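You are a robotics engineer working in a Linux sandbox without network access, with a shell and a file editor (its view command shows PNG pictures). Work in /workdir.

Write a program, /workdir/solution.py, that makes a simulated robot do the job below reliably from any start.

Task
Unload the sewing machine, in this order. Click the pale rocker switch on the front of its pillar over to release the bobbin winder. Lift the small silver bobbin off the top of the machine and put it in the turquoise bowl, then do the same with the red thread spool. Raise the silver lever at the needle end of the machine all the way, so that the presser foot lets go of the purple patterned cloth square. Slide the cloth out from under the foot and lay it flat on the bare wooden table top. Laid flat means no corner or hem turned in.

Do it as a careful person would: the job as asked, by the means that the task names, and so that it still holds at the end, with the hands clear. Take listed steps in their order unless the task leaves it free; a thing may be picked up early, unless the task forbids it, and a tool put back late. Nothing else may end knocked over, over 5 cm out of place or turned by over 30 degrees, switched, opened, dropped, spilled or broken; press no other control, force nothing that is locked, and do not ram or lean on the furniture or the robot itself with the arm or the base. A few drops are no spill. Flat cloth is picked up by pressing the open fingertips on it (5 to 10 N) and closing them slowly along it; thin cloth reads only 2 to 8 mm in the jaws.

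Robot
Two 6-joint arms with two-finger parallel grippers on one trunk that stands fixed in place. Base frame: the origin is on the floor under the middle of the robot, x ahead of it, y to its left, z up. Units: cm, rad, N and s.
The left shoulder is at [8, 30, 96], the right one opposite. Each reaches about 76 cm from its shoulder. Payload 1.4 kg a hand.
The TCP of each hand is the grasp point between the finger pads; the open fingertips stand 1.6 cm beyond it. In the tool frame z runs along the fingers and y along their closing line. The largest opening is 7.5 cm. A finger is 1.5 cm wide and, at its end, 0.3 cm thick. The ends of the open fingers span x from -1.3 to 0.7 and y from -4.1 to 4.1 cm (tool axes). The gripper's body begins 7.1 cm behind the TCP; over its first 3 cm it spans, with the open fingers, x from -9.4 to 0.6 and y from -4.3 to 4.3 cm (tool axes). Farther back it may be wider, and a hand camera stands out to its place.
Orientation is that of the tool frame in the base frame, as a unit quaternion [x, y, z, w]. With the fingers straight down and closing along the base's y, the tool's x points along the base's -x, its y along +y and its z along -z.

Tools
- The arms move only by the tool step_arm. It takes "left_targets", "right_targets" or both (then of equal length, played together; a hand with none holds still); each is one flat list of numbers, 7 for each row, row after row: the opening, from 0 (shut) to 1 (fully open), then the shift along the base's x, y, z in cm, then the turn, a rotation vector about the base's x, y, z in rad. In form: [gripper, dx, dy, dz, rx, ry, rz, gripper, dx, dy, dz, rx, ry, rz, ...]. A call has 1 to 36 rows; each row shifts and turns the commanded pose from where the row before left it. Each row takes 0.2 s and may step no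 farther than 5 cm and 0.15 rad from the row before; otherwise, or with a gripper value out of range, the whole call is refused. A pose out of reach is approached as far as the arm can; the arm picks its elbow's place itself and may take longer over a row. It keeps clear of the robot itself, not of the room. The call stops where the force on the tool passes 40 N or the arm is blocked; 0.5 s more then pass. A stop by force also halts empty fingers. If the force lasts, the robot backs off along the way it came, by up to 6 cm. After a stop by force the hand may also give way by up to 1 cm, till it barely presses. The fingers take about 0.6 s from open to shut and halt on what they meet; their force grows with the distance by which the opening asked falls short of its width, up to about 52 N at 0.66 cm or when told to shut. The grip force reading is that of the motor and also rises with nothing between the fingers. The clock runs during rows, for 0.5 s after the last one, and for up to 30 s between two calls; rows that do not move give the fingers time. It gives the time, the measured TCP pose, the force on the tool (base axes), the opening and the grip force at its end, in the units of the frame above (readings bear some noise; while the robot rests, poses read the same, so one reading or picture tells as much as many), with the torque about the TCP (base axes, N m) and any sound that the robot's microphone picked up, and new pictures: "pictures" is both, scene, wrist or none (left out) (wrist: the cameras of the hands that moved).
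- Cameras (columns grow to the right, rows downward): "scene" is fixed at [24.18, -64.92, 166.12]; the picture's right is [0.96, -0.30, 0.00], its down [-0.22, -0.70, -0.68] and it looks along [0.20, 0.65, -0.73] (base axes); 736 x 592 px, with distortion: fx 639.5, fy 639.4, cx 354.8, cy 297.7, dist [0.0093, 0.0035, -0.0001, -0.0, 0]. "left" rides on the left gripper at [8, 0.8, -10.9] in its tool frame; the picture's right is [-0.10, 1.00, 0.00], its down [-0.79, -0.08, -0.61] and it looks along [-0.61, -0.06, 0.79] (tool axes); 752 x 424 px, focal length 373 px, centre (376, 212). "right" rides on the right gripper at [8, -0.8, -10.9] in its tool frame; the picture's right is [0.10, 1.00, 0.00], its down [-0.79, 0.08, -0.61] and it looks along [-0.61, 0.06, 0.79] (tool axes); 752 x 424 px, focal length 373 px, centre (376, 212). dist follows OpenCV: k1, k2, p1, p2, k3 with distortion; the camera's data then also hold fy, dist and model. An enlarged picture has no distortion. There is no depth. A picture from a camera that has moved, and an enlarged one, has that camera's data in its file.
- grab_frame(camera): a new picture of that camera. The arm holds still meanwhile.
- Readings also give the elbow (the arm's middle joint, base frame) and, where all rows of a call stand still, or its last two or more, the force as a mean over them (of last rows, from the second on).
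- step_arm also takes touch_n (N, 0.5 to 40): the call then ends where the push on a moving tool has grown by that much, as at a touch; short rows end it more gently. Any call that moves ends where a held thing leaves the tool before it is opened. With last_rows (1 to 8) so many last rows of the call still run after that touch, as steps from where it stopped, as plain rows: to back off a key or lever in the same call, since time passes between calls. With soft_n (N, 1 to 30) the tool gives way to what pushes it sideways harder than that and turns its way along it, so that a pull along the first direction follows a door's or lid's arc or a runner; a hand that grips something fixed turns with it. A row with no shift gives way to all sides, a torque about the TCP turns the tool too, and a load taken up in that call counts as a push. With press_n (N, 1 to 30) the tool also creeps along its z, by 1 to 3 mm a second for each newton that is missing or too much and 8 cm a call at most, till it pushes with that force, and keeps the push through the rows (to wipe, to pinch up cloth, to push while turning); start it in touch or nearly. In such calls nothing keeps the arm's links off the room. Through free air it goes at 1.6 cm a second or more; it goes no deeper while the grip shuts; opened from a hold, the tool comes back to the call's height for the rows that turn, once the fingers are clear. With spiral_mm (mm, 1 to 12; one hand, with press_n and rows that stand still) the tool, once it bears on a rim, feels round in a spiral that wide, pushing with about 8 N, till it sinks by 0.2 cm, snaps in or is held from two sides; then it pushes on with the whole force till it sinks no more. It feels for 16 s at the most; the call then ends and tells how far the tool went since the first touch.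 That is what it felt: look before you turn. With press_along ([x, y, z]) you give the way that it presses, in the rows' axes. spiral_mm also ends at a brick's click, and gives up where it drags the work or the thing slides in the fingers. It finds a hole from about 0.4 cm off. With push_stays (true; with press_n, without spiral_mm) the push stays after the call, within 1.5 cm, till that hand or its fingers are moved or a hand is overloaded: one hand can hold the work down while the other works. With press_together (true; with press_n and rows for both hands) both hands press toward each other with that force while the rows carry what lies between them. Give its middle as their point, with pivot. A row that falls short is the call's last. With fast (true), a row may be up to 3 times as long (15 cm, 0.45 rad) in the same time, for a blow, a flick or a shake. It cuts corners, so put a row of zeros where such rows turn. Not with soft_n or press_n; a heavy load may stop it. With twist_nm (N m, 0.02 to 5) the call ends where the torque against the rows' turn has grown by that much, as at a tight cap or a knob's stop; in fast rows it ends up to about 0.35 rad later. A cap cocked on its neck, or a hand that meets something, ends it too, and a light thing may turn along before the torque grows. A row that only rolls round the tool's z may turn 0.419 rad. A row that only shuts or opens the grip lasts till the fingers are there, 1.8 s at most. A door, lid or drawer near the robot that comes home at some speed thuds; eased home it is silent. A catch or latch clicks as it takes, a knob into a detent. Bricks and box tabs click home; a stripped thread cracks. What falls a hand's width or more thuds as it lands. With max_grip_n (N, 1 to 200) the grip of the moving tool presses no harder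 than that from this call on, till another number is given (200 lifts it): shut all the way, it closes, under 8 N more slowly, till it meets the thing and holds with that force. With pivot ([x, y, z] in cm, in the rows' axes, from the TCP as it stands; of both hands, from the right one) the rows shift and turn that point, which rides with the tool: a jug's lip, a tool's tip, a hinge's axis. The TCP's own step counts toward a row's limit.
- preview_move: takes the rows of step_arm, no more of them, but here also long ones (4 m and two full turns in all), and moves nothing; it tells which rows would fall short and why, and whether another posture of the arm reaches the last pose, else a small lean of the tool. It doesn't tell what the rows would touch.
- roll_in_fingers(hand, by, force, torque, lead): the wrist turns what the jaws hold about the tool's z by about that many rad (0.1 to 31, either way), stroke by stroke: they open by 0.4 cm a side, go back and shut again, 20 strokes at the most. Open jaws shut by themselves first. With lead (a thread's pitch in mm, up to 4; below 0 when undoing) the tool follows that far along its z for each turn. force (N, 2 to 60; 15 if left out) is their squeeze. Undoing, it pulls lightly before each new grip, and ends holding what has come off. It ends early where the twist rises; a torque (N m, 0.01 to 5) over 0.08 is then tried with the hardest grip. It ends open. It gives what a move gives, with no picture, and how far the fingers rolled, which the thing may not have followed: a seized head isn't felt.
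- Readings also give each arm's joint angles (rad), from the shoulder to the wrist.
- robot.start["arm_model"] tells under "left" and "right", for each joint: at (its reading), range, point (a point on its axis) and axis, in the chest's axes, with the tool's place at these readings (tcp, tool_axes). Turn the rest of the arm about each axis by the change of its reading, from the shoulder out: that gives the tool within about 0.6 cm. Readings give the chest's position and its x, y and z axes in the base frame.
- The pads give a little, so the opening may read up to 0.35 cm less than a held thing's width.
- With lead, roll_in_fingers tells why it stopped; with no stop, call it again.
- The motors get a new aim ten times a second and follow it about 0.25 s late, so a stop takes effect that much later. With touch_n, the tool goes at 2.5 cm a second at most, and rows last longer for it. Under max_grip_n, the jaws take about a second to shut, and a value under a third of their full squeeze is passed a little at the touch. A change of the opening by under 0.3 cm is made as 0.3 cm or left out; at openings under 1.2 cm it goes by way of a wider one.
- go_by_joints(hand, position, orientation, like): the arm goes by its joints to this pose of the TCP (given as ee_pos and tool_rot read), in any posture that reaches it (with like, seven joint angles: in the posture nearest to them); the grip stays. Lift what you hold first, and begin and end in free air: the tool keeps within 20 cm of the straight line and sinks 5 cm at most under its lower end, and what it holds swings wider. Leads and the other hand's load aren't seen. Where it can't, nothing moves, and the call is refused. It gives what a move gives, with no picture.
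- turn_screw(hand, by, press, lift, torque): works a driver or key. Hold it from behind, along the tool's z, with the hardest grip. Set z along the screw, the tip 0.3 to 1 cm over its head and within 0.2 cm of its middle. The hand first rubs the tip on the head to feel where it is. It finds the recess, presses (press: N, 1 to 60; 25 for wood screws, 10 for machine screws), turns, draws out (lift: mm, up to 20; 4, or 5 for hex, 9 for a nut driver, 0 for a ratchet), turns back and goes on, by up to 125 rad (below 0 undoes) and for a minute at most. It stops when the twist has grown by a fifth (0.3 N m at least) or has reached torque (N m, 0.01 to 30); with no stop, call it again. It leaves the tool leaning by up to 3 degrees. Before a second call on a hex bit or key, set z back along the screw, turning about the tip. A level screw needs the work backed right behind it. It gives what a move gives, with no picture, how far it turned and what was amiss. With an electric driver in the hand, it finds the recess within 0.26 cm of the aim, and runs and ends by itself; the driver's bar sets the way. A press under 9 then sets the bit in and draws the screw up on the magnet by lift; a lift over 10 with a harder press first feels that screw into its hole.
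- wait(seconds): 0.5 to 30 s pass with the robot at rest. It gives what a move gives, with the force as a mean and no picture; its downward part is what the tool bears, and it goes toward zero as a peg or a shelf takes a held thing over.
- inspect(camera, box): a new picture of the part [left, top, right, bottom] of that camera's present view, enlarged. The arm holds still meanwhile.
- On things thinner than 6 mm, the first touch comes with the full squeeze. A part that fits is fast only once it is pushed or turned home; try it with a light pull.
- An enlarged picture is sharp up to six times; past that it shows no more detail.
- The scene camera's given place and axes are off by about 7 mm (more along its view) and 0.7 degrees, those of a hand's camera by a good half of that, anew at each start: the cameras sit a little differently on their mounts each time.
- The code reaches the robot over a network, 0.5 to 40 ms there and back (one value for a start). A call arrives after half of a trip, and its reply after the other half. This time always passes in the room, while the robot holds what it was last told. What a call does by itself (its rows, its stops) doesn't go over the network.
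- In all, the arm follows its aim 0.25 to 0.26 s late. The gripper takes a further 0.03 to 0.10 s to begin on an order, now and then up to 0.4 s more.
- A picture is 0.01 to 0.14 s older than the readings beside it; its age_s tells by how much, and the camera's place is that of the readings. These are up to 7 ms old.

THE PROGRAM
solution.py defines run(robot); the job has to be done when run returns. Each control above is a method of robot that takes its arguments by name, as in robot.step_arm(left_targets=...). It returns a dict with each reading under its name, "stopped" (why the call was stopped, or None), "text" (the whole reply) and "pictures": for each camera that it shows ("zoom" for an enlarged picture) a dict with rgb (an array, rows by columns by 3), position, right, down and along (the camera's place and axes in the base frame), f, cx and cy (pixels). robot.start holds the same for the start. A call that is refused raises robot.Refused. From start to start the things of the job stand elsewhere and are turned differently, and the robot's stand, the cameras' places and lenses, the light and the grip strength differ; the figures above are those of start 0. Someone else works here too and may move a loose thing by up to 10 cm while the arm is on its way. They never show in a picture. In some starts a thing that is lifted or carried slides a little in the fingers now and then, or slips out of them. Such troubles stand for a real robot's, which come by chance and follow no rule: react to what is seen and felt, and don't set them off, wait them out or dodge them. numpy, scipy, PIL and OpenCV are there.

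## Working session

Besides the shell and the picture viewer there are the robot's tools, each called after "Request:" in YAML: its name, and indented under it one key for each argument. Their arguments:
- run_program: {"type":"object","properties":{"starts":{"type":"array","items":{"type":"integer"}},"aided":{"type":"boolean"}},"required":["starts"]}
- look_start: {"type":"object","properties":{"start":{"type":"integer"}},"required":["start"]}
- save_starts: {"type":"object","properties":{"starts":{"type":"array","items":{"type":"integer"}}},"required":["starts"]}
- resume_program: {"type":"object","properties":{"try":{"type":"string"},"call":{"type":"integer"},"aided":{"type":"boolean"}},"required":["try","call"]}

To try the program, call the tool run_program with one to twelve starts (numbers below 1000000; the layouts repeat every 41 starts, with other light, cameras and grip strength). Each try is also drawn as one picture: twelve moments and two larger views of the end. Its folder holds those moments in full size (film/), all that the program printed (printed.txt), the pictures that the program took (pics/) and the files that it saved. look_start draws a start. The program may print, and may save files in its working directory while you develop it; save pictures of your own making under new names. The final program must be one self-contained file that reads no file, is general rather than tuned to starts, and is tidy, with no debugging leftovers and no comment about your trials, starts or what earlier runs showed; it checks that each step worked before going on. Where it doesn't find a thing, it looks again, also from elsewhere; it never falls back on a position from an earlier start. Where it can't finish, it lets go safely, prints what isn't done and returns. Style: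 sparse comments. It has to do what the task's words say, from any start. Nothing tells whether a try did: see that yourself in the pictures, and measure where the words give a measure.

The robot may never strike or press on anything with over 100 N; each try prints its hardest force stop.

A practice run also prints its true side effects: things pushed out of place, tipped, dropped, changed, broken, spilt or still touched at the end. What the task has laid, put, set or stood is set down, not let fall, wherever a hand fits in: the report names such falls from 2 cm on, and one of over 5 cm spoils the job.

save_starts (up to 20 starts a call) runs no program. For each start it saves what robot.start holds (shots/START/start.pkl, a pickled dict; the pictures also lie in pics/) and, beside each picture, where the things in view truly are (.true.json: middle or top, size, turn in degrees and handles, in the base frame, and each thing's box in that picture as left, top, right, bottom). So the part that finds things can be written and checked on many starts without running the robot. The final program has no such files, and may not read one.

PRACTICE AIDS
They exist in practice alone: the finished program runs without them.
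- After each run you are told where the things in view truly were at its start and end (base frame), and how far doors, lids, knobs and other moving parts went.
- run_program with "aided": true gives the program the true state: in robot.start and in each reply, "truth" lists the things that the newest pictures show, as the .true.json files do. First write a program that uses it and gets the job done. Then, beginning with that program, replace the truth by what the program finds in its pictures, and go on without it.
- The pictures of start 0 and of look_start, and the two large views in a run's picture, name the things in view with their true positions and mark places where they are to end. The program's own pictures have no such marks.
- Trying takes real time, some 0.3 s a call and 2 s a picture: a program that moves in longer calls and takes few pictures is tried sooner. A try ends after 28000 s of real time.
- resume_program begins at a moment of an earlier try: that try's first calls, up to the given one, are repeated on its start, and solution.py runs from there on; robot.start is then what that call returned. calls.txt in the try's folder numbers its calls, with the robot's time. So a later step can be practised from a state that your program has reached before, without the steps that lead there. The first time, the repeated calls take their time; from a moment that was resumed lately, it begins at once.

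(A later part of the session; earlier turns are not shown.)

```bash
cd /workdir && cat src/a_vision.py
```

```text
"""Unload the sewing machine: rocker, bobbin, spool, lever, cloth.

Places are kept in the machine's frame: the origin is on the table under its
middle, x runs from the needle to the hand wheel, y from front to back, z up.
The hands are guided by fitting the machine's outline in their own cameras.
"""
from functools import lru_cache
from itertools import combinations

import cv2
import numpy as np
from scipy.linalg import block_diag
from scipy.spatial import ConvexHull
from scipy.spatial.transform import Rotation
import pickle  #DEV

inv, norm = np.linalg.inv, np.linalg.norm
X, Y, Z = np.eye(3)
RNG = np.random.default_rng(0)

TABLE_HEIGHT = 76.0
TABLE_LOW, TABLE_HIGH = np.array([-108.0, -24.1, -3.0]), np.array([36.0, 25.9, 0.0])
BED_TOP = 5.5
ROCKER = np.array([11.0, -4.0, 19.0])
ROCKER_TILT = 8.0
BOBBIN_CUP = np.array([12.5, 0.0, 25.0])
SPOOL_CUP = np.array([5.0, 0.0, 25.37])
LEVER = np.array([-16.3, 1.2, 16.0])
LEVER_DOWN, LEVER_THICK = 50.0, 0.95
FOOT = np.array([-13.0, 0.0, BED_TOP])
CLOTH_SIDE, CLOTH_THICK = 12.8, 0.7
BOWL_RADIUS, BOWL_HEIGHT, BOWL_FLOOR = 5.5, 5.1, 0.4


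class Unfinished(Exception):
    pass


class Slipped(Exception):
    pass


class Blocked(Exception):
    pass


# ---------------------------------------------------------------- geometry

def turn(vector):
    return Rotation.from_rotvec(vector).as_matrix()


def rotvec(matrix):
    return Rotation.from_matrix(matrix).as_rotvec()


def pose(axes, place):
    result = np.eye(4)
    result[:3, :3], result[:3, 3] = axes, place
    return result


def shift(vector):
    return pose(np.eye(3), vector)


def apply(frame, points):
    return np.asarray(points, float) @ frame[:3, :3].T + frame[:3, 3]


def nudge(frame, change, pivot):
    spin = turn(change[3:])
    return pose(spin, pivot + change[:3] - spin @ pivot) @ frame


def offset(frame, origin, pivot):
    change = frame @ inv(origin)
    return np.r_[apply(change, pivot) - pivot, rotvec(change[:3, :3])]


def spread(cm, degrees):
    return np.diag(np.r_[np.broadcast_to(cm, 3), np.radians(np.broadcast_to(degrees, 3))] ** 2)


def spread_along(frame, cm):
    return block_diag(np.outer(frame[:3, 2], frame[:3, 2]) * cm ** 2, np.zeros((3, 3)))


def box(low, high, fillet=0.0):
    low, high = np.add(low, fillet), np.subtract(high, fillet)
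    signs = np.array(np.meshgrid([-1, 1], [-1, 1], [-1, 1])).reshape(3, -1).T
    ways = (signs[1:] + 1) / 2
    ways /= norm(ways, axis=1)[:, None]
    return np.concatenate([np.where(s > 0, high, low) + fillet * s * (ways if fillet else ways[:1]) for s in signs])


def lathe(origin, axis, rings, count=24):
    side = np.cross(axis, Y if abs(axis[1]) < 0.9 else X)
    side /= norm(side)
    angle = np.arange(count)[:, None] * 2 * np.pi / count
    circle = np.cos(angle) * side + np.sin(angle) * np.cross(axis, side)
    return np.concatenate([np.add(origin, along * axis) + radius * circle for along, radius in rings])


class Part:
    """A convex solid of one stuff."""

    def __init__(self, stuff, points):
        self.stuff, self.points = stuff, np.asarray(points, float)
        hull = ConvexHull(self.points)
        faces = hull.equations
        self.planes = np.unique(faces.round(4), axis=0)
        face, corner = np.nonzero(hull.neighbors > np.arange(len(faces))[:, None])
        other = hull.neighbors[face, corner]
        bent = np.abs(faces[face] - faces[other]).max(1) > 1e-4
        face, corner, other = face[bent], corner[bent], other[bent]
        self.ends = np.c_[hull.simplices[face, (corner + 1) % 3], hull.simplices[face, (corner + 2) % 3]]
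        self.sides, self.triangles = (faces[face], faces[other]), self.points[hull.simplices]

    def surface(self, spacing=0.7):
        found = []
        for a, b, c in self.triangles:
            count = int(max(norm(b - a), norm(c - a), norm(c - b)) / spacing) + 1
            i, j = np.nonzero(np.add.outer(np.arange(count + 1), np.arange(count + 1)) <= count)
            found.append(a + np.outer(i / count, b - a) + np.outer(j / count, c - a))
        points = np.concatenate(found)
        return points[np.unique((points / spacing).round(), axis=0, return_index=True)[1]]

    def distance(self, points):
        return (points @ self.planes[:, :3].T + self.planes[:, 3]).max(1)

    def hit(self, eye, rays):
        rate = rays @ self.planes[:, :3].T
        run = -(self.planes @ np.r_[eye, 1]) / np.where(np.abs(rate) < 1e-9, 1e-9, rate)
        near = np.where(rate < 0, run, -np.inf).max(1)
        far = np.where(rate >= 0, run, np.inf).min(1)
        return np.where((near < far) & (near > 0), near, np.inf)

    def outline(self, eye, spacing):
        """Points on the silhouette as seen from eye, with their outward normals."""
        front, back = (side @ np.r_[eye, 1] > 0 for side in self.sides)
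        a, b = self.points[self.ends[front != back].T]
        normal = np.cross(a - eye, b - eye)
        span = norm(normal, axis=1)
        normal *= (np.sign(((a - self.points.mean(0)) * normal).sum(1)) / span)[:, None]
        angle = np.arctan2(span, ((a - eye) * (b - eye)).sum(1))
        run = np.r_[0, np.cumsum(angle)]
        at = np.arange(spacing / 2, run[-1], spacing)
        i = np.searchsorted(run, at) - 1
        return a[i] + (b[i] - a[i]) * ((at - run[i]) / angle[i])[:, None], normal[i]


# ------------------------------------------------------------------ shapes

def machine_body():
    def ring(x, z, radius):
        return lathe([x, 0, z], X, [(0, radius)])
    return [
        Part('table', box(TABLE_LOW, TABLE_HIGH)),
        Part('wood', box([-21, -10.5, 0.05], [21, 10.5, 4.48], 0.8)),
        Part('enamel', box([-18.42, -8.45, 4.48], [18.42, 8.45, BED_TOP], 0.25)),
        Part('plain', box([-19.4, -8.6, BED_TOP - 0.1], [-5, 5, BED_TOP + CLOTH_THICK])),
        Part('enamel', lathe([11, 0, 0], Z, [(5.4, 4.45), (9.4, 3.1)])),
        Part('enamel', lathe([11, 0, 0], Z, [(9.4, 3.24), (20.5, 3.45)])),
        Part('enamel', np.r_[ring(-12, 20.48, 2.7), ring(0, 20.91, 2.47)]),
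        Part('enamel', np.r_[ring(0, 20.91, 2.47), ring(15.0, 20.52, 3.28)]),
        Part('enamel', box([-15.6, -2.46, 12.55], [-11.3, 2.46, 23.96], 1.0)),
        Part('chrome', lathe(SPOOL_CUP, Z, [(-1.6, 1.97), (0, 1.97)])),
        Part('chrome', lathe(BOBBIN_CUP, Z, [(-0.9, 1.43), (0, 1.43)])),
        Part('shade', lathe(SPOOL_CUP, Z, [(-1.62, 1.97), (-1.6, 1.97)])),
        Part('shade', lathe(BOBBIN_CUP, Z, [(-0.92, 1.43), (-0.9, 1.43)])),
        Part('wheel', lathe([17.37, 0, 20.3], X, [(-0.75, 5.84), (-0.35, 6.2), (0.35, 6.2), (0.75, 5.84)], 32)),
        Part('plain', box([-14.7, -5.4, 17.3], [-12.3, -2.5, 19.7])),
        Part('plain', box([9.8, -6.3, 11.8], [12.2, -3.4, 14.2])),
        Part('plain', lathe([0, 0, 14.5], X, [(21, 1.1), (28, 1.1)], 8)),
        Part('plain', box(FOOT + [-0.8, -1.6, 0.7], FOOT + [0.8, 1.6, 7.0])),
    ]


BODY = machine_body()


def rocker_shape(tilt):
    return [Part('white', box([-0.9, -0.62, -1.4], [0.9, 0.18, 1.4], 0.2) @ turn(X * np.radians(tilt)).T + ROCKER)]


def lever_axis(angle):
    return -X * np.cos(np.radians(angle)) - Z * np.sin(np.radians(angle))


def lever_shape(angle):
    return [Part('chrome', lathe(LEVER, lever_axis(angle), [(0, 0.39), (4.1, 0.39)], 12))]


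def spool_shape():
    return [Part('red', lathe(SPOOL_CUP, Z, [(-0.8, 1.35), (2.8, 1.35)])),
            Part('cream', lathe(SPOOL_CUP, Z, [(2.8, 1.48), (3.16, 1.48)]))]


def bobbin_shape():
    return [Part('chrome', lathe(BOBBIN_CUP, Z, [(0.63, 1.01), (0.8, 1.01)]))]


def bowl_shape(place):
    rings = [(0, 2.6), (1.3, 3.8), (3.0, 4.85), (4.8, BOWL_RADIUS), (BOWL_HEIGHT, BOWL_RADIUS - 0.05)]
    return [Part('turquoise', lathe(place, Z, rings, 32))]


def finger_shapes(width):
    """Both fingers in the tool frame."""
    kink = [(0.75, -0.05, -1.28), (0.75, 0.6, -1.28), (-2.39, -0.05, -1.28), (-2.39, 0.05, -1.28)]
    tip = [(0.66, -0.05, 1.35), (0.66, 0.22, 1.35), (-0.33, -0.05, 1.35), (-1.34, -0.05, 0.37)]
    root = [(0.82, -0.05, -5.22), (0.82, 2.17, -5.22), (0.58, 2.34, -6.14), (0.58, -0.05, -6.14),
            (-4.83, -0.05, -5.22), (-4.83, 0.45, -5.22)]
    return [Part('finger', (np.array(kink + end) + Y * width / 2) * [1, side, 1])
            for side in (-1, 1) for end in (tip, root)]


@lru_cache(None)
def hand_points(width):
    """Points all over the fingers, the gripper's body and the camera, in the tool frame."""
    finger = np.r_[box([-0.3, 0, 1.5], [0.7, 0.3, 1.6]), box([-9.1, 0, -7.1], [0.8, 2.35, -5])] + Y * width / 2
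    camera = box([-1.3, -1.3, -2.6], [1.3, 1.3, 0]) @ turn(Y * 0.656) + [8, 0, -10.9]
    solids = finger, finger * [1, -1, 1], camera, box([-9.4, -4.3, -16], [0.6, 4.3, -7.1]), box([0, -1, -13], [8, 1, -12])
    return np.concatenate([Part('plain', points).surface() for points in solids])


# ------------------------------------------------------------------ seeing

# How a stuff differs from what lies behind it, in lightness, blueness and redness.
ANY = (0, 0, 0)
CONTRAST = {
    'enamel': {'room': (-1.3, 2, 0), 'table': (-0.5, 2.5, 0), 'wood': (0, 1.6, 0), 'white': (-2, 0, 0),
               'chrome': (-1, 1.5, 0), 'wheel': (-1, 1.5, 0)},
    'wood': {'room': (1.5, -1.5, 0), 'table': (1.5, -1.5, 0)},
    'white': {'enamel': (2, 0, 0)},
    'red': {'room': (0, 0, 1.8), 'table': (0, 0, 1.8), 'enamel': (0, 0, 1.8), 'chrome': (0, 0, 1.8), 'cream': (0, 0, 1.8)},
    'cream': {'room': ANY, 'table': (1.5, 0, 0), 'red': (0, 0, -1.8), 'enamel': (1.5, 0, 0)},
    'chrome': {'room': ANY, 'table': ANY, 'enamel': ANY, 'wood': ANY, 'red': (0, 0, -1.5)},
    'shade': {'chrome': (-1.2, 0, 0), 'room': (-1.2, 0, 0)},
    'wheel': {'room': ANY},
    'turquoise': {'room': (0, 0, -1.2), 'table': (0, 0, -1.2), 'wood': (0, 0, -1.2), 'enamel': (0, 0, -1.5)},
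    'finger': {'room': (-2.5, 1.5, -2.5)},
}


def colours(rgb):
    """Lightness, blueness and redness; shade and exposure leave the last two alone."""
    log = np.log(rgb + 6.0)
    return np.stack([log.mean(-1), log[..., 2] - log[..., 0], log[..., 0] - log[..., 1]], -1)


class View:
    """A picture, with the camera's pose as given (base frame) and as fitted (frame)."""

    def __init__(self, picture):
        rgb = picture['rgb']
        self.f, self.centre = float(picture['f']), np.array([picture['cx'], picture['cy']]) - 0.5
        if picture.get('dist') is not None:
            ideal = np.array([[self.f, 0, self.centre[0]], [0, self.f, self.centre[1]], [0, 0, 1]])
            real = ideal.copy()
            real[1, 1] = picture.get('fy', self.f)
            rgb = cv2.undistort(rgb, real, np.array(picture['dist'], float), None, ideal)
        axes = np.c_[picture['right'], picture['down'], picture['along']]
        self.given = pose(turn(rotvec(axes)), picture['position'])
        self.frame = self.given
        self.rgb = cv2.GaussianBlur(rgb.astype(np.float32), (0, 0), 0.8)
        self.size = np.array(rgb.shape[1::-1])
        self.free = np.ones(rgb.shape[:2], np.uint8)
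        self.raw = rgb  #DEV

    def project(self, points, frame=None):
        frame = self.frame if frame is None else frame
        local = (np.asarray(points, float) - frame[:3, 3]) @ frame[:3, :3]
        return self.centre + self.f * local[..., :2] / np.maximum(local[..., 2:], 1e-3)

    def rays(self, pixels):
        flat = (np.atleast_2d(pixels) - self.centre) / self.f
        return np.c_[flat, np.ones(len(flat))] @ self.frame[:3, :3].T

    def on_level(self, pixels, height):
        rays, eye = self.rays(pixels), self.frame[:3, 3]
        return eye + rays * (height - eye[2]) / np.minimum(rays[:, 2:], -1e-3)

    def pick(self, image, pixels):
        index = np.clip(pixels, 0, self.size - 1).round().astype(int)
        return image[index[..., 1], index[..., 0]]

    def usable(self, pixels, margin=3):
        inside = ((pixels > margin) & (pixels < self.size - 1 - margin)).all(-1)
        return inside & (self.pick(self.free, pixels) > 0)

    def cover(self, solids, frame=None, grow=4):
        mask = np.zeros_like(self.free)
        for points in solids:
            pixels = np.clip(self.project(points, frame), -5000, 5000).astype(np.int32)
            cv2.fillConvexPoly(mask, cv2.convexHull(pixels), 1)
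        return cv2.dilate(mask, np.ones((2 * grow + 1,) * 2, np.uint8)) > 0

    def purple(self):
        tone = colours(self.rgb)
        return tone[..., 2] + tone[..., 1] / 2

    def turquoise(self):
        return colours(self.rgb)[..., 2] < -0.6

    def blobs(self, mask, join=3, least=20):
        mask = cv2.morphologyEx((mask & (self.free > 0)).astype(np.uint8), cv2.MORPH_CLOSE,
                                cv2.getStructuringElement(cv2.MORPH_ELLIPSE, (join, join)))
        count, labels, stats, _ = cv2.connectedComponentsWithStats(mask)
        order = sorted(range(1, count), key=lambda i: -stats[i, 4])[:12]
        return [np.argwhere(labels == i)[:, ::-1].astype(float) for i in order if stats[i, 4] >= least]


class Edges:
    """The visible outline of some parts, and what the picture shows across it."""

    def __init__(self, view, frame, parts, others=(), step=5):
        self.view, self.frame, eye = view, frame, frame[:3, 3]
        found = [part.outline(eye, step / view.f) for part in parts]
        points, normals = (np.concatenate(column) for column in zip(*found))
        owner = np.repeat(np.arange(len(parts)), [len(f[0]) for f in found])
        keep = ((points - eye) @ frame[:3, 2] > 2) & view.usable(view.project(points, frame))
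        points, normals, owner = points[keep], normals[keep], owner[keep]
        solids, count = list(parts) + list(others), len(points)
        far = norm(points - eye, axis=1)
        aside = normals * (1.5 * far / view.f)[:, None]
        depth = np.array([solid.hit(eye, np.r_[points - aside, points + aside] - eye) for solid in solids])
        first = np.where(np.isfinite(depth.min(0)), depth.argmin(0), -1)
        stuffs = [solid.stuff for solid in solids] + ['room']
        contrast = [CONTRAST.get(stuffs[i], {}).get(stuffs[j]) for i, j in zip(owner, first[count:])]
        keep = (first[:count] == owner) & (depth.min(0)[count:] > 1 - 0.6 / far)
        keep &= np.array([c is not None for c in contrast], bool)
        self.points = points[keep]
        self.contrast = np.array([c for c, k in zip(contrast, keep) if k], np.float32).reshape(-1, 3)
        across = normals[keep] @ frame[:3, :2]
        self.across = across / norm(across, axis=1)[:, None]
        self.pixels = view.project(self.points, frame)

    def __len__(self):
        return len(self.points)

    def evidence(self, reach):
        steps = np.arange(-reach - 2, reach + 3)[:, None]
        line = self.pixels[:, None] + steps * self.across[:, None]
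        along = (self.across[:, ::-1] * [1, -1])[:, None]
        profile = np.mean([cv2.remap(self.view.rgb, (line + k * along).astype(np.float32), None, cv2.INTER_LINEAR,
                                     borderMode=cv2.BORDER_REPLICATE) for k in (-2, 0, 2)], 0)
        tone = colours(profile)
        change = tone[:, :-4] - tone[:, 4:]
        strength = (change * self.contrast[:, None]).sum(-1)
        unsigned = ~self.contrast.any(1)
        strength[unsigned] = 1.1 * norm(change[unsigned], axis=-1)
        return np.tanh(np.maximum(strength, 0)) * self.view.usable(line[:, 2:-2], 1), profile

    def match(self, reach):
        """How far off the true edge lies at each point, and how strong it is."""
        strength, profile = self.evidence(reach)
        steps, rows = np.arange(-reach, reach + 1), np.arange(len(self))
        best = (strength * np.exp(-0.6 * (steps / reach) ** 2)).argmax(1)
        piece = profile[rows[:, None], np.clip(best[:, None] + np.arange(-1, 6), 0, profile.shape[1] - 1)]
        slope = (np.diff(piece, axis=1) * (piece[:, -1] - piece[:, 0])[:, None]).sum(-1)
        slope = np.maximum(slope, 0) ** 2 + 1e-6
        return steps[best] + slope @ np.arange(-2.5, 3) / slope.sum(1), strength[rows, best]

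    def jacobian(self, pivot):
        axes = self.frame[:3, :3]
        local = (self.points - self.frame[:3, 3]) @ axes
        depthwise = -(self.across * local[:, :2]).sum(1) / local[:, 2]
        gain = self.view.f / local[:, 2:] * np.c_[self.across, depthwise] @ axes.T
        return -np.c_[gain, np.cross(self.points - pivot, gain)]

    def support(self, reach=3):
        if len(self) < 8:
            return 0.0
        miss, strength = self.match(reach)
        return float(np.mean((np.abs(miss) < 0.6 * reach) & (strength > 0.3)))


def rough_fit(edges, prior, pivot):
    """The best of many camera poses drawn from the prior."""
    root = np.linalg.cholesky(prior)
    gain = edges.jacobian(pivot) @ root
    reach = int(np.clip(3 * np.percentile(norm(gain, axis=1), 80), 6, 90))
    strength = edges.evidence(reach)[0].astype(np.float32)
    rows, best = np.arange(len(edges)), np.zeros((1, 6))
    for scale, count in ((1.0, 6000), (0.3, 3000), (0.12, 2000), (0.05, 1000)):
        blur = max(1.0, scale * reach / 18)
        wide = cv2.GaussianBlur(cv2.dilate(strength, np.ones((1, 2 * int(blur / 2) + 1))), (0, 1), blur)
        wide = np.pad(wide - 0.5 * wide.mean(1, keepdims=True), ((0, 0), (1, 1)))
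        tries = np.r_[best, best[RNG.integers(len(best), size=count)] + scale * RNG.standard_normal((count, 6))]
        index = np.clip((tries @ gain.T).round().astype(int) + reach + 1, 0, 2 * reach + 2)
        score = wide[rows, index].mean(1) - 0.003 * (tries ** 2).sum(1)
        best = tries[np.argsort(-score)[:max(6, int(40 * scale))]]
    return nudge(edges.frame, root @ best[0], pivot)


def fit(shots, guess, prior, pivot, others=()):
    """The camera pose that lays the parts of (view, parts) shots on their edges, the share on them, and its spread."""
    def outlines(frame, step=5):
        found = [Edges(view, frame, parts, others, step) for view, parts in shots]
        return [edges for edges in found if len(edges) >= 8]

    frame, weight_of_prior = guess, inv(prior)
    for edges in outlines(guess, 7)[:1]:
        frame = rough_fit(edges, prior, pivot)
    for reach in (10, 6, 4, 3):
        found = outlines(frame)
        if not found:
            return guess, 0.0, prior
        miss, strength = np.concatenate([edges.match(reach) for edges in found], 1)
        gain = np.concatenate([edges.jacobian(pivot) for edges in found])
        pull, change, noise = weight_of_prior @ offset(frame, guess, pivot), np.zeros(6), reach / 3
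        for _ in range(6):
            weight = strength ** 2 / (1 + ((miss - gain @ change) / noise) ** 2) ** 2 / (8 * noise ** 2)
            doubt = inv(gain.T @ (gain * weight[:, None]) + weight_of_prior)
            change = doubt @ (gain.T @ (weight * miss) - pull)
        frame = nudge(frame, change, pivot)
    return frame, float(np.mean((np.abs(miss - gain @ change) < 1.5) & (strength > 0.3))), doubt


def machine_candidates(view):
    """Likely poses of the machine in the base frame, from where its colours lie."""
    tone = colours(cv2.GaussianBlur(view.rgb, (0, 0), 2))
    blue = tone[..., 1] - np.percentile(tone[..., 1], 60)
    dark = tone[..., 0] < np.percentile(tone[..., 0], 85)
    maps = {'enamel': np.clip(blue / 0.3, -1, 1) * dark, 'wood': np.clip(-blue - 0.3, -1, 1),
            'cloth': 1.5 * np.clip(cv2.GaussianBlur(view.purple(), (0, 0), 3) / 0.3 - 0.5, 0, 1)}
    marks = {
        'enamel': [(x, 0, 20.5) for x in range(-13, 14, 3)] + [(11, 0, z) for z in (8, 11, 14, 17)]
        + [(x, y, BED_TOP) for x in (-2, 3, 16) for y in (-6, 6)] + [(-13.5, 0, 15)],
        'wood': [(x, y, 3.5) for x in range(-18, 19, 6) for y in (-9.8, 9.8)]
        + [(x, y, 3.5) for x in (-20, 20) for y in (-5, 0, 5)],
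        'cloth': [FOOT + (x, y, 0.5) for x in (-3, 1, 5) for y in (-6, -2, 2)] + [SPOOL_CUP + Z * 1.4] * 2}
    places = np.array(np.meshgrid(np.arange(20, 100, 2), np.arange(-70, 70, 2), [TABLE_HEIGHT])).reshape(3, -1).T
    found = []
    for yaw in np.radians(np.arange(0, 360, 5)):
        score = 0
        for name, points in marks.items():
            pixels = view.project(places[:, None] + np.array(points) @ turn(Z * yaw).T, view.given)
            score = score + (view.pick(maps[name], pixels) * view.usable(pixels)).mean(1)
        found.append((score.max(), pose(turn(Z * yaw), places[score.argmax()])))
    return [frame for _, frame in sorted(found, key=lambda item: -item[0])[:4]]


def find_machine(view, parts, tilt):
    """The machine's likeliest pose in the base frame and the share of its outline seen; also sets the view's frame."""
    prior, best, guesses = spread([2, 2, 1.2 * tilt], [tilt, tilt, 4]), (None, 0.0), machine_candidates(view)
    for _ in range(3):
        for guess in guesses:
            camera = inv(guess) @ view.given
            frame, support, _ = fit([(view, parts)], camera, prior + spread_along(camera, 2), Z * 10)
            if support > best[1] and len(Edges(view, frame, parts)) > 60:
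                view.frame, seen = frame, view.given @ inv(frame)
                best = pose(turn(Z * np.arctan2(seen[1, 0], seen[0, 0])), np.r_[seen[:2, 3], TABLE_HEIGHT]), support
        guesses = [best[0]] * 2 if best[1] else []
    return best


def find_bowl(view, machine):
    """The middle of the bowl's foot, or None."""
    for pixels in view.blobs(view.turquoise(), 5, 150)[:3]:
        points = view.on_level(pixels, 0.7 * BOWL_HEIGHT)
        place = np.r_[np.median(points[:, :2], 0), 0]
        if norm(place) > 60 or not 1.2 < points[:, :2].std(0).max() < 8:
            continue
        parts = bowl_shape(place)
        frame, support, _ = fit([(view, parts)], view.frame, spread([2, 2, 0.2], 0.2), place, machine)
        seen = len(Edges(view, frame, parts, machine)) * 5 / view.f * norm(place - frame[:3, 3])
        inside = view.pick(view.cover([parts[0].points], frame), pixels).mean()
        if support > 0.35 and seen > 12 and inside > 0.9:
            return apply(view.frame @ inv(frame), place) * [1, 1, 0]
    return None


def shows_bowl(view, place):
    """Whether the picture is turquoise where a bowl at that place would be."""
    pixels = view.turquoise()[view.cover([bowl_shape(place)[0].points], grow=0) & (view.free > 0)]
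    dlog('  turquoise', pixels.mean() if len(pixels) else None)  #DEV
    return len(pixels) > 200 and pixels.mean() > 0.5


def find_cloth(view):
    """Points spread over what is seen of the cloth, on the machine or on the table, or None."""
    blobs = view.blobs(view.purple() > 0.35, 9, 200)
    slope = Part('plain', np.r_[box([-23, -12.5, 0], [23, 12.5, 0.6]), box([-21, -10.5, 0], [21, 10.5, 5.0]),
                                box([-18.9, -8.9, 0], [18.9, 8.9, BED_TOP + CLOTH_THICK])])
    found, eye = [], view.frame[:3, 3]
    for pixels in blobs:
        rays = view.on_level(pixels, CLOTH_THICK) - eye
        points = eye + rays * np.minimum(slope.hit(eye, rays), 1)[:, None]
        if norm(np.median(points, 0) - [-28, -4, 0]) < 25 and (not found or norm(points.mean(0) - found[0].mean(0)) < 10):
            found.append(points)
    return np.concatenate(found) if found else None


def find_lever(view, expected):
    """The lever's angle in degrees; the expected one unless the picture speaks against it."""
    def evidence(angle):
        return Edges(view, view.frame, lever_shape(angle), BODY, 2).support(4)
    best = max(np.arange(0, LEVER_DOWN + 1, 5), key=evidence)
    return best if evidence(best) > evidence(expected) + 0.2 else expected


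def corners_of(points):
    """The four points that span the most of a flat patch, in order round it."""
    hull = points[ConvexHull(points[:, :2]).vertices]
    fours = hull[list(combinations(range(0, len(hull), 1 + len(hull) // 45), 4))]
    return fours[np.cross(fours[:, 2] - fours[:, 0], fours[:, 3] - fours[:, 1])[:, 2].argmax()]


def lies_flat(cloth):
    """Whether the cloth is all on the table and has the outline of a whole square."""
    square = ConvexHull(corners_of(cloth)[:, :2]).volume
    dlog('  FLAT', cloth[:, 2].max(), square / CLOTH_SIDE ** 2, ConvexHull(cloth[:, :2]).volume / square)  #DEV
    return (cloth[:, 2].max() < CLOTH_THICK + 0.3 and square > 0.8 * CLOTH_SIDE ** 2
            and ConvexHull(cloth[:, :2]).volume < 1.09 * square)


def pinch_spot(cloth):
    """A place well inside the cloth's front left corner, on the bed or on the table but not between them."""
    sides = ConvexHull(cloth[:, :2]).equations
    inside = -(cloth[:, :2] @ sides[:, :2].T + sides[:, 2]).max(1)
    unbacked = np.maximum(0, np.minimum(-15.5 - cloth[:, 0], cloth[:, 0] + 24.5))
    return cloth[np.argmin(cloth[:, :2] @ [0.7, 0.7] + 3 * np.maximum(0, 3.1 - inside) + 3 * unbacked)]
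```

```bash
cd /workdir && cat src/b_hand.py
```

```text
# ------------------------------------------------------------------ moving

FULL_WIDTH = 7.5
TIP, TOE = np.array([0.0, 0.0, 1.5]), np.array([0.66, 0.0, 1.4])
TRUNK_FRONT, TRUNK_TOP = 18.7, 87.0
STIFFNESS = np.array([80, 80, 80, 10, 10, 10])
JOINT_DOUBT = np.diag(np.radians([1, 1.5, 1.5, 2, 2, 2.5]) ** 2)
MACHINE_DOUBT, LOCAL_DOUBT = spread([2, 2, 1], [0.5, 0.5, 2]), spread(0.3, 0.6)


def facing(swing, pitch, roll=0):
    """Tool axes: fingers swung from the frame's y toward -x, pitched down and rolled, in degrees."""
    level = np.array([-Z, -X, Y]).T
    return turn(Z * np.radians(swing)) @ turn(-X * np.radians(pitch)) @ level @ turn(Z * np.radians(roll))


def placed(axes, point, on_tool=(0, 0, 0)):
    return pose(axes, point - axes @ on_tool)


def between(start, end):
    return np.r_[end[:3, 3] - start[:3, 3], rotvec(end[:3, :3] @ start[:3, :3].T)]


def pieces(step, cm, rad):
    return int(max(norm(step[:3]) / cm, norm(step[3:]) / rad)) + 1


class Arm:
    """The joint model, to tell what a hand can reach and to allow for friction."""

    def __init__(self, start, side):
        model, joints = start['arm_model'][side], [0, 1, 3, 4, 5, 6]
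        chest = pose(np.array(start['chest axes']).T, start['chest position'])
        self.rest = np.array(model['at'])[joints]
        self.low, self.high = np.array(model['range'])[joints].T
        self.points = apply(chest, np.array(model['point'])[joints])
        self.axes = np.array(model['axis'])[joints] @ chest[:3, :3].T
        self.tool = chest @ pose(turn(rotvec(np.array(model['tool_axes']).T)), model['tcp'])
        upper, lower = np.diff(self.points[1:4], axis=0)
        self.low[2] = self.rest[2] - np.arccos(upper @ lower / norm(upper) / norm(lower)) + 0.05

    def forward(self, angles):
        link, points, axes = np.eye(4), [], []
        for point, axis, spin in zip(self.points, self.axes, turn(self.axes * (angles - self.rest)[:, None])):
            points.append(apply(link, point))
            axes.append(link[:3, :3] @ axis)
            link = link @ pose(spin, point - spin @ point)
        return link @ self.tool, np.array(points), np.array(axes)

    def solve(self, target, angles):
        """The joint angles nearest to a pose, and by how much they miss it."""
        for _ in range(40):
            tool, points, axes = self.forward(angles)
            error = between(tool, target) * [1, 1, 1, 20, 20, 20]
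            if norm(error) < 0.005:
                break
            gain = np.c_[np.cross(axes, tool[:3, 3] - points), 20 * axes].T
            step = np.linalg.solve(gain.T @ gain + np.eye(6), gain.T @ error)
            angles = np.clip(angles + step * min(1, 0.4 / np.abs(step).max()), self.low, self.high)
        return angles, norm(error)

    def slack(self, target):
        """How far the joints stay from their ends at this pose in rad; below zero if out of reach."""
        angles, miss = self.solve(target, self.rest)
        if miss > 0.03:
            return -miss / 20
        return min(np.min((angles - self.low) * [1, 1, 0.4, 1, 1, 1]), np.min(self.high - angles))

    def give(self, angles, force):
        """How far each joint yields in rad when the fingertips push with that force."""
        tool, points, axes = self.forward(angles)
        return np.cross(axes, apply(tool, TIP) - points) @ force / 100 / STIFFNESS

    def friction(self, place):
        """How far each joint trails its command in rad; at the shoulder that grows with the reach."""
        return np.array([3.3, 0.18 * norm((place - self.points[1])[:2]), 7, 7, 3.3, 4.5]) / 1000


class Hand:
    """One hand, moved in the machine's frame, with what its camera has shown of its true pose."""

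    def __init__(self, robot, side):
        self.robot, self.side, self.arm = robot, side, Arm(robot.start, side)
        self.lag, self.slid, self.give, self.stickiness = np.zeros(6), np.zeros(6), np.zeros(6), np.ones(6)
        self.note(robot.start)
        self.mount = self.given_mount = inv(self.reading) @ View(robot.start['pictures'][side]).given
        self.machine, self.looked, self.shots = np.eye(4), self.reading, []
        self.faults, self.doubt = np.zeros(18), block_diag(JOINT_DOUBT, MACHINE_DOUBT, LOCAL_DOUBT)
        self.opening, self.holding, self.heard = FULL_WIDTH, 0.0, ''

    def note(self, reply):
        self.reply = reply
        axes = Rotation.from_quat(reply[self.side + '_tool_rot']).as_matrix()
        self.reading = pose(axes, reply[self.side + '_ee_pos'])
        self.width = reply[self.side + '_grip_width']
        self.angles = self.arm.solve(self.reading, np.delete(reply[self.side + '_joint angles'], 2))[0]

    def effects(self, angles):
        """How the tool's pose is changed by the faults: offsets of the joints and of the machine, and a local rest."""
        tool, points, axes = self.arm.forward(angles)
        place, points, axes = apply(inv(self.machine), tool[:3, 3]), apply(inv(self.machine), points), axes @ self.machine[:3, :3]
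        whole = np.eye(6)
        whole[:3, 3:] = np.cross(np.eye(3), place).T
        return np.c_[np.c_[np.cross(axes, place - points), axes].T, whole, np.eye(6)]

    def placing(self, reading, angles=None):
        read = inv(self.machine) @ reading
        return nudge(read, self.effects(self.angles if angles is None else angles) @ self.faults, read[:3, 3])

    def as_read(self, target, angles=None):
        return self.machine @ nudge(target, -self.effects(self.angles if angles is None else angles) @ self.faults, target[:3, 3])

    @property
    def tool(self):
        return self.placing(self.reading)

    def slack(self, *targets):
        """The least room at these poses, from the joints' ends and of the camera from the trunk."""
        poses = [self.as_read(target) for target in targets]
        x, _, z = np.array([(target @ self.mount)[:3, 3] for target in poses]).T
        return min(*map(self.arm.slack, poses), *np.maximum(x - TRUNK_FRONT, z - TRUNK_TOP) / 10)

    def clearance(self, targets, obstacles):
        points = np.concatenate([apply(target, hand_points(width)) for target in targets for width in (self.opening, 1)])
        return min(part.distance(points).min() for part in obstacles)

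    def choose(self, options, poses, enough=0.15, obstacles=()):
        """The first option whose poses are well within reach and clear of the obstacles, else the best one."""
        rated = []
        for option in options:
            targets = poses(*option)
            room = self.clearance(targets, obstacles) / 10 if obstacles else 1
            rated.append((min(room, self.slack(*targets)), option))
            if rated[-1][0] > enough:
                break
        dlog('  chose', max(rated, key=lambda item: item[0]))  #DEV
        return max(rated, key=lambda item: item[0])[1]

    def watch(self, point, distance, angles):
        """Go to where the camera has the point in plain view, ahead of the fingers."""
        def poses(swing, pitch):
            return [placed(facing(swing, pitch), point, apply(self.mount, distance * (Z - 0.28 * Y)))]
        self.move(*poses(*self.choose(angles, poses, 0.25)), within=2.0)

    def bearing(self, point):
        """The swing at which the fingers point straight away from the shoulder."""
        away = point - apply(inv(self.machine), self.arm.points[0])
        return np.degrees(np.arctan2(-away[0], away[1]))

    def error(self, target):
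        tool = self.tool
        return target[:3, 3] - tool[:3, 3], np.degrees(norm(rotvec(target[:3, :3] @ tool[:3, :3].T)))

    def play(self, steps, openings=None, **options):
        openings = np.full(len(steps), self.opening) if openings is None else openings
        rows = np.c_[openings / FULL_WIDTH, steps].ravel().tolist()
        self.note(self.robot.step_arm(**{self.side + '_targets': rows}, **options))
        dev_step(self, steps, options)  #DEV
        stopped = self.reply['stopped']
        self.heard += str(self.reply.get('heard') or '')
        if stopped:
            self.unwind()
        if self.holding and (self.width < self.holding or 'left the tool' in str(stopped)):
            self.holding = 0.0
            raise Slipped
        return stopped

    def travel(self, *targets, pace=3.0, free=True, **options):
        """Go through the poses on straight lines, each joint led by its lag; in free air a stop is an error."""
        steps, last, angles, lag = [], self.tool, self.angles, self.lag
        aim = self.arm.forward(angles + lag)[0]
        for target in targets:
            way = between(last, target)
            count = pieces(way, pace, 0.1)
            for part in np.arange(1, count + 1)[:, None] / count * way:
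                read = self.as_read(nudge(last, part, last[:3, 3]), angles)
                ahead, band = self.arm.solve(read, angles)[0], self.stickiness * self.arm.friction(read[:3, 3])
                angles, lag = ahead, np.clip(0.4 * lag + (ahead - angles) * band / 0.001, -band, band)
                aim, before = self.arm.forward(angles + lag)[0], aim
                step = between(before, aim)
                steps += [step / pieces(step, 4.9, 0.145)] * pieces(step, 4.9, 0.145)
            last = target
        steps += [np.zeros(6)] * 2
        for first in range(0, len(steps), 36):
            stopped = self.play(steps[first:first + 36], **options)
            if stopped and free:
                raise Blocked
            if stopped:
                return stopped
        short = angles - self.angles
        if free:
            lesson = np.clip(short / band, -1, 1) * (lag - self.slid) / band * (np.abs(lag) > 0.9 * band)
            self.stickiness = np.clip(self.stickiness * (1 + [0.04, 0.12, 0.04, 0, 0, 0] * lesson), 0.6, 2.2)
        self.slid = np.where(np.abs(lag) > 0.9 * band, lag, self.slid)
        self.lag = np.clip(lag + short, -band, band) if free else lag + short
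        dlog('      err', self.error(targets[-1])[0], 'dq', 1e3 * short.round(4), 'lag', (1e3 * self.lag).round(), self.stickiness[:3])  #DEV
        return None

    def lean(self, force, rows=4, steady=False):
        """Push with that force where the fingertips bear, leading the soft joints so that they don't skid."""
        force = self.machine[:3, :3] @ force
        last, self.give = self.give, self.arm.give(self.angles, force)
        aims = [self.arm.forward(self.angles + last + part * (self.give - last))[0] for part in np.linspace(0, 1, rows + 1)]
        steps = [step / pieces(step, 4.9, 0.145) for step in map(between, aims, aims[1:]) for _ in range(pieces(step, 4.9, 0.145))]
        options = dict(press_n=norm(force), press_along=list(force / norm(force))) if steady else {}
        return self.play(steps + [np.zeros(6)] * 2, **options)

    def unwind(self):
        """Note that the hand has caught up with its command."""
        self.lag, self.give = np.zeros(6), np.zeros(6)

    def next_aim(self, goal, within):
        """Where to go to get nearer to the goal, or None if the hand is near enough."""
        gap, angle = self.error(goal)
        trimmed = self.trimmed(gap)
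        if angle > 4 or norm(gap) > max(1.4, within) or norm(between(trimmed, goal)[:3]) > max(0.35, within):
            return goal
        return trimmed if norm(self.error(trimmed)[0]) > within else None

    def move(self, *targets, pace=3.0, within=0.6):
        """Travel, then make up for what the soft joints have left over."""
        if len(targets) > 1:
            self.travel(*targets, pace=pace)
        for _ in range(6):
            aim = self.next_aim(targets[-1], within)
            if aim is None:
                break
            self.travel(aim, pace=pace)

    def back_off(self):
        """Draw back from whatever the hand has run into."""
        tool = self.tool
        self.travel(shift(Z - 5 * tool[:3, 2]) @ tool, pace=1.5, free=False)

    def trimmed(self, gap):
        """The pose shifted by about that much with the light joints, since the shoulder sticks and slips."""
        tool, points, axes = self.arm.forward(self.angles)
        gain = np.cross(axes, tool[:3, 3] - points).T
        change = np.linalg.solve(gain.T @ gain + np.diag([20, 1e4, 18, 3, 4, 20]) ** 2, gain.T @ self.machine[:3, :3] @ gap)
        return self.placing(self.arm.forward(self.angles + change)[0])

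    def grip(self, opening, **options):
        self.opening = opening
        self.play([np.zeros(6)] * 3, **options)
        return self.width

    def pinch(self, force):
        """Press the open fingertips on cloth and close them slowly along it."""
        self.lean(-Z * force)
        openings, self.opening = np.r_[np.linspace(self.opening, 0, 12), 0, 0], 0
        self.play([np.zeros(6)] * 14, openings, max_grip_n=200)
        self.lean(np.zeros(3))
        return self.width

    def smooth(self, force):
        """Open the fingertips slowly while they press, to spread the pinched fold again."""
        self.lean(-Z * force)
        openings, self.opening = np.linspace(1.3, 5, 9), 5
        self.play([np.zeros(6)] * 9, openings)
        self.lean(np.zeros(3))

    def release(self, opening):
        self.holding = 0.0
        self.grip(opening)

    def silhouette(self):
        """Solids round the arm's links and the hand, in the base frame."""
        points, cube = self.arm.forward(self.angles)[1], box([-4, -4, -4], [4, 4, 4], 2.5)
        return [np.r_[a + cube, b + cube] for a, b in zip(points, points[1:])] + [apply(self.reading, hand_points(FULL_WIDTH))]

    def picture(self, held=()):
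        view = View(self.robot.grab_frame(camera=self.side)['pictures'][self.side])
        side = max(4.6, self.width / 2 + 2.6)
        own = [part.points for part in finger_shapes(self.width)] + [box([-9, -side, -8], [0.9, side, -5.9])]
        view.free[view.cover(own + list(held), self.mount)] = 0
        view.frame = self.tool @ self.mount
        return view

    def look(self, parts, held=(), others=()):
        """A picture with its camera placed on the parts' outline; the hand's pose is set right by it."""
        kept = np.exp(-0.05 - norm(between(self.looked, self.reading) * [1, 1, 1, 20, 20, 20]) / 40)
        fade, effects = np.r_[np.ones(12), np.full(6, kept)], self.effects(self.angles)
        self.faults, self.doubt, self.looked = self.faults * fade, self.doubt * np.outer(fade, fade), self.reading
        self.doubt[12:, 12:] += (1 - kept ** 2) * LOCAL_DOUBT
        view, tool, prior = self.picture(held), self.tool, effects @ self.doubt @ effects.T
        frame, support, left = fit([(view, parts)], view.frame, prior, tool[:3, 3], others)
        if support < 0.55:
            more = spread(0.8, 2)
            wider = fit([(view, parts)], view.frame, prior + more, tool[:3, 3], others)
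            if wider[1] > max(support + 0.12, 0.45):
                frame, support, left = wider
                prior, self.doubt[12:, 12:] = prior + more, self.doubt[12:, 12:] + more
        view.fitted = support > 0.35 and len(Edges(view, frame, parts, others)) > 40
        if view.fitted:
            gain = self.doubt @ effects.T @ inv(prior)
            self.faults += gain @ between(tool, frame @ inv(self.mount))
            self.doubt -= gain @ (prior - left) @ gain.T
            view.frame = frame
        view.support, view.prior = support, prior  #DEV
        dev_look(self, view, parts, support, tool)  #DEV
        return view

    def guide(self, target, parts, within=0.15, tries=5):
        """Move to a pose by sight; tells whether the hand was seen to be there."""
        for _ in range(tries):
            self.move(target, pace=1.5, within=0.7 * within)
            if self.look(parts).fitted and self.next_aim(target, within) is None:
                return True
        return False

    def calibrate(self):
        """Find how the camera sits on the hand from the outline of the fingers, here and where it was done before."""
        for opening in (FULL_WIDTH, 2.5):
            self.grip(opening)
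            view = View(self.robot.grab_frame(camera=self.side)['pictures'][self.side])
            view.free[320:] = 0
            self.shots.insert(0, (view, finger_shapes(self.width)))
        given, best = self.given_mount, (self.mount, 0.25)
        prior = spread(0.35, 0.3) + spread_along(given, 0.8)
        for first in range(len(self.shots)):
            found = fit(self.shots[first:] + self.shots[:first], given, prior, given[:3, 3])
            best = max(best, found, key=lambda item: item[1])
        mount, support = best[:2]  #DEV
        dev_mount(self, self.shots[:2], mount, support)  #DEV
        self.mount = best[0]
```

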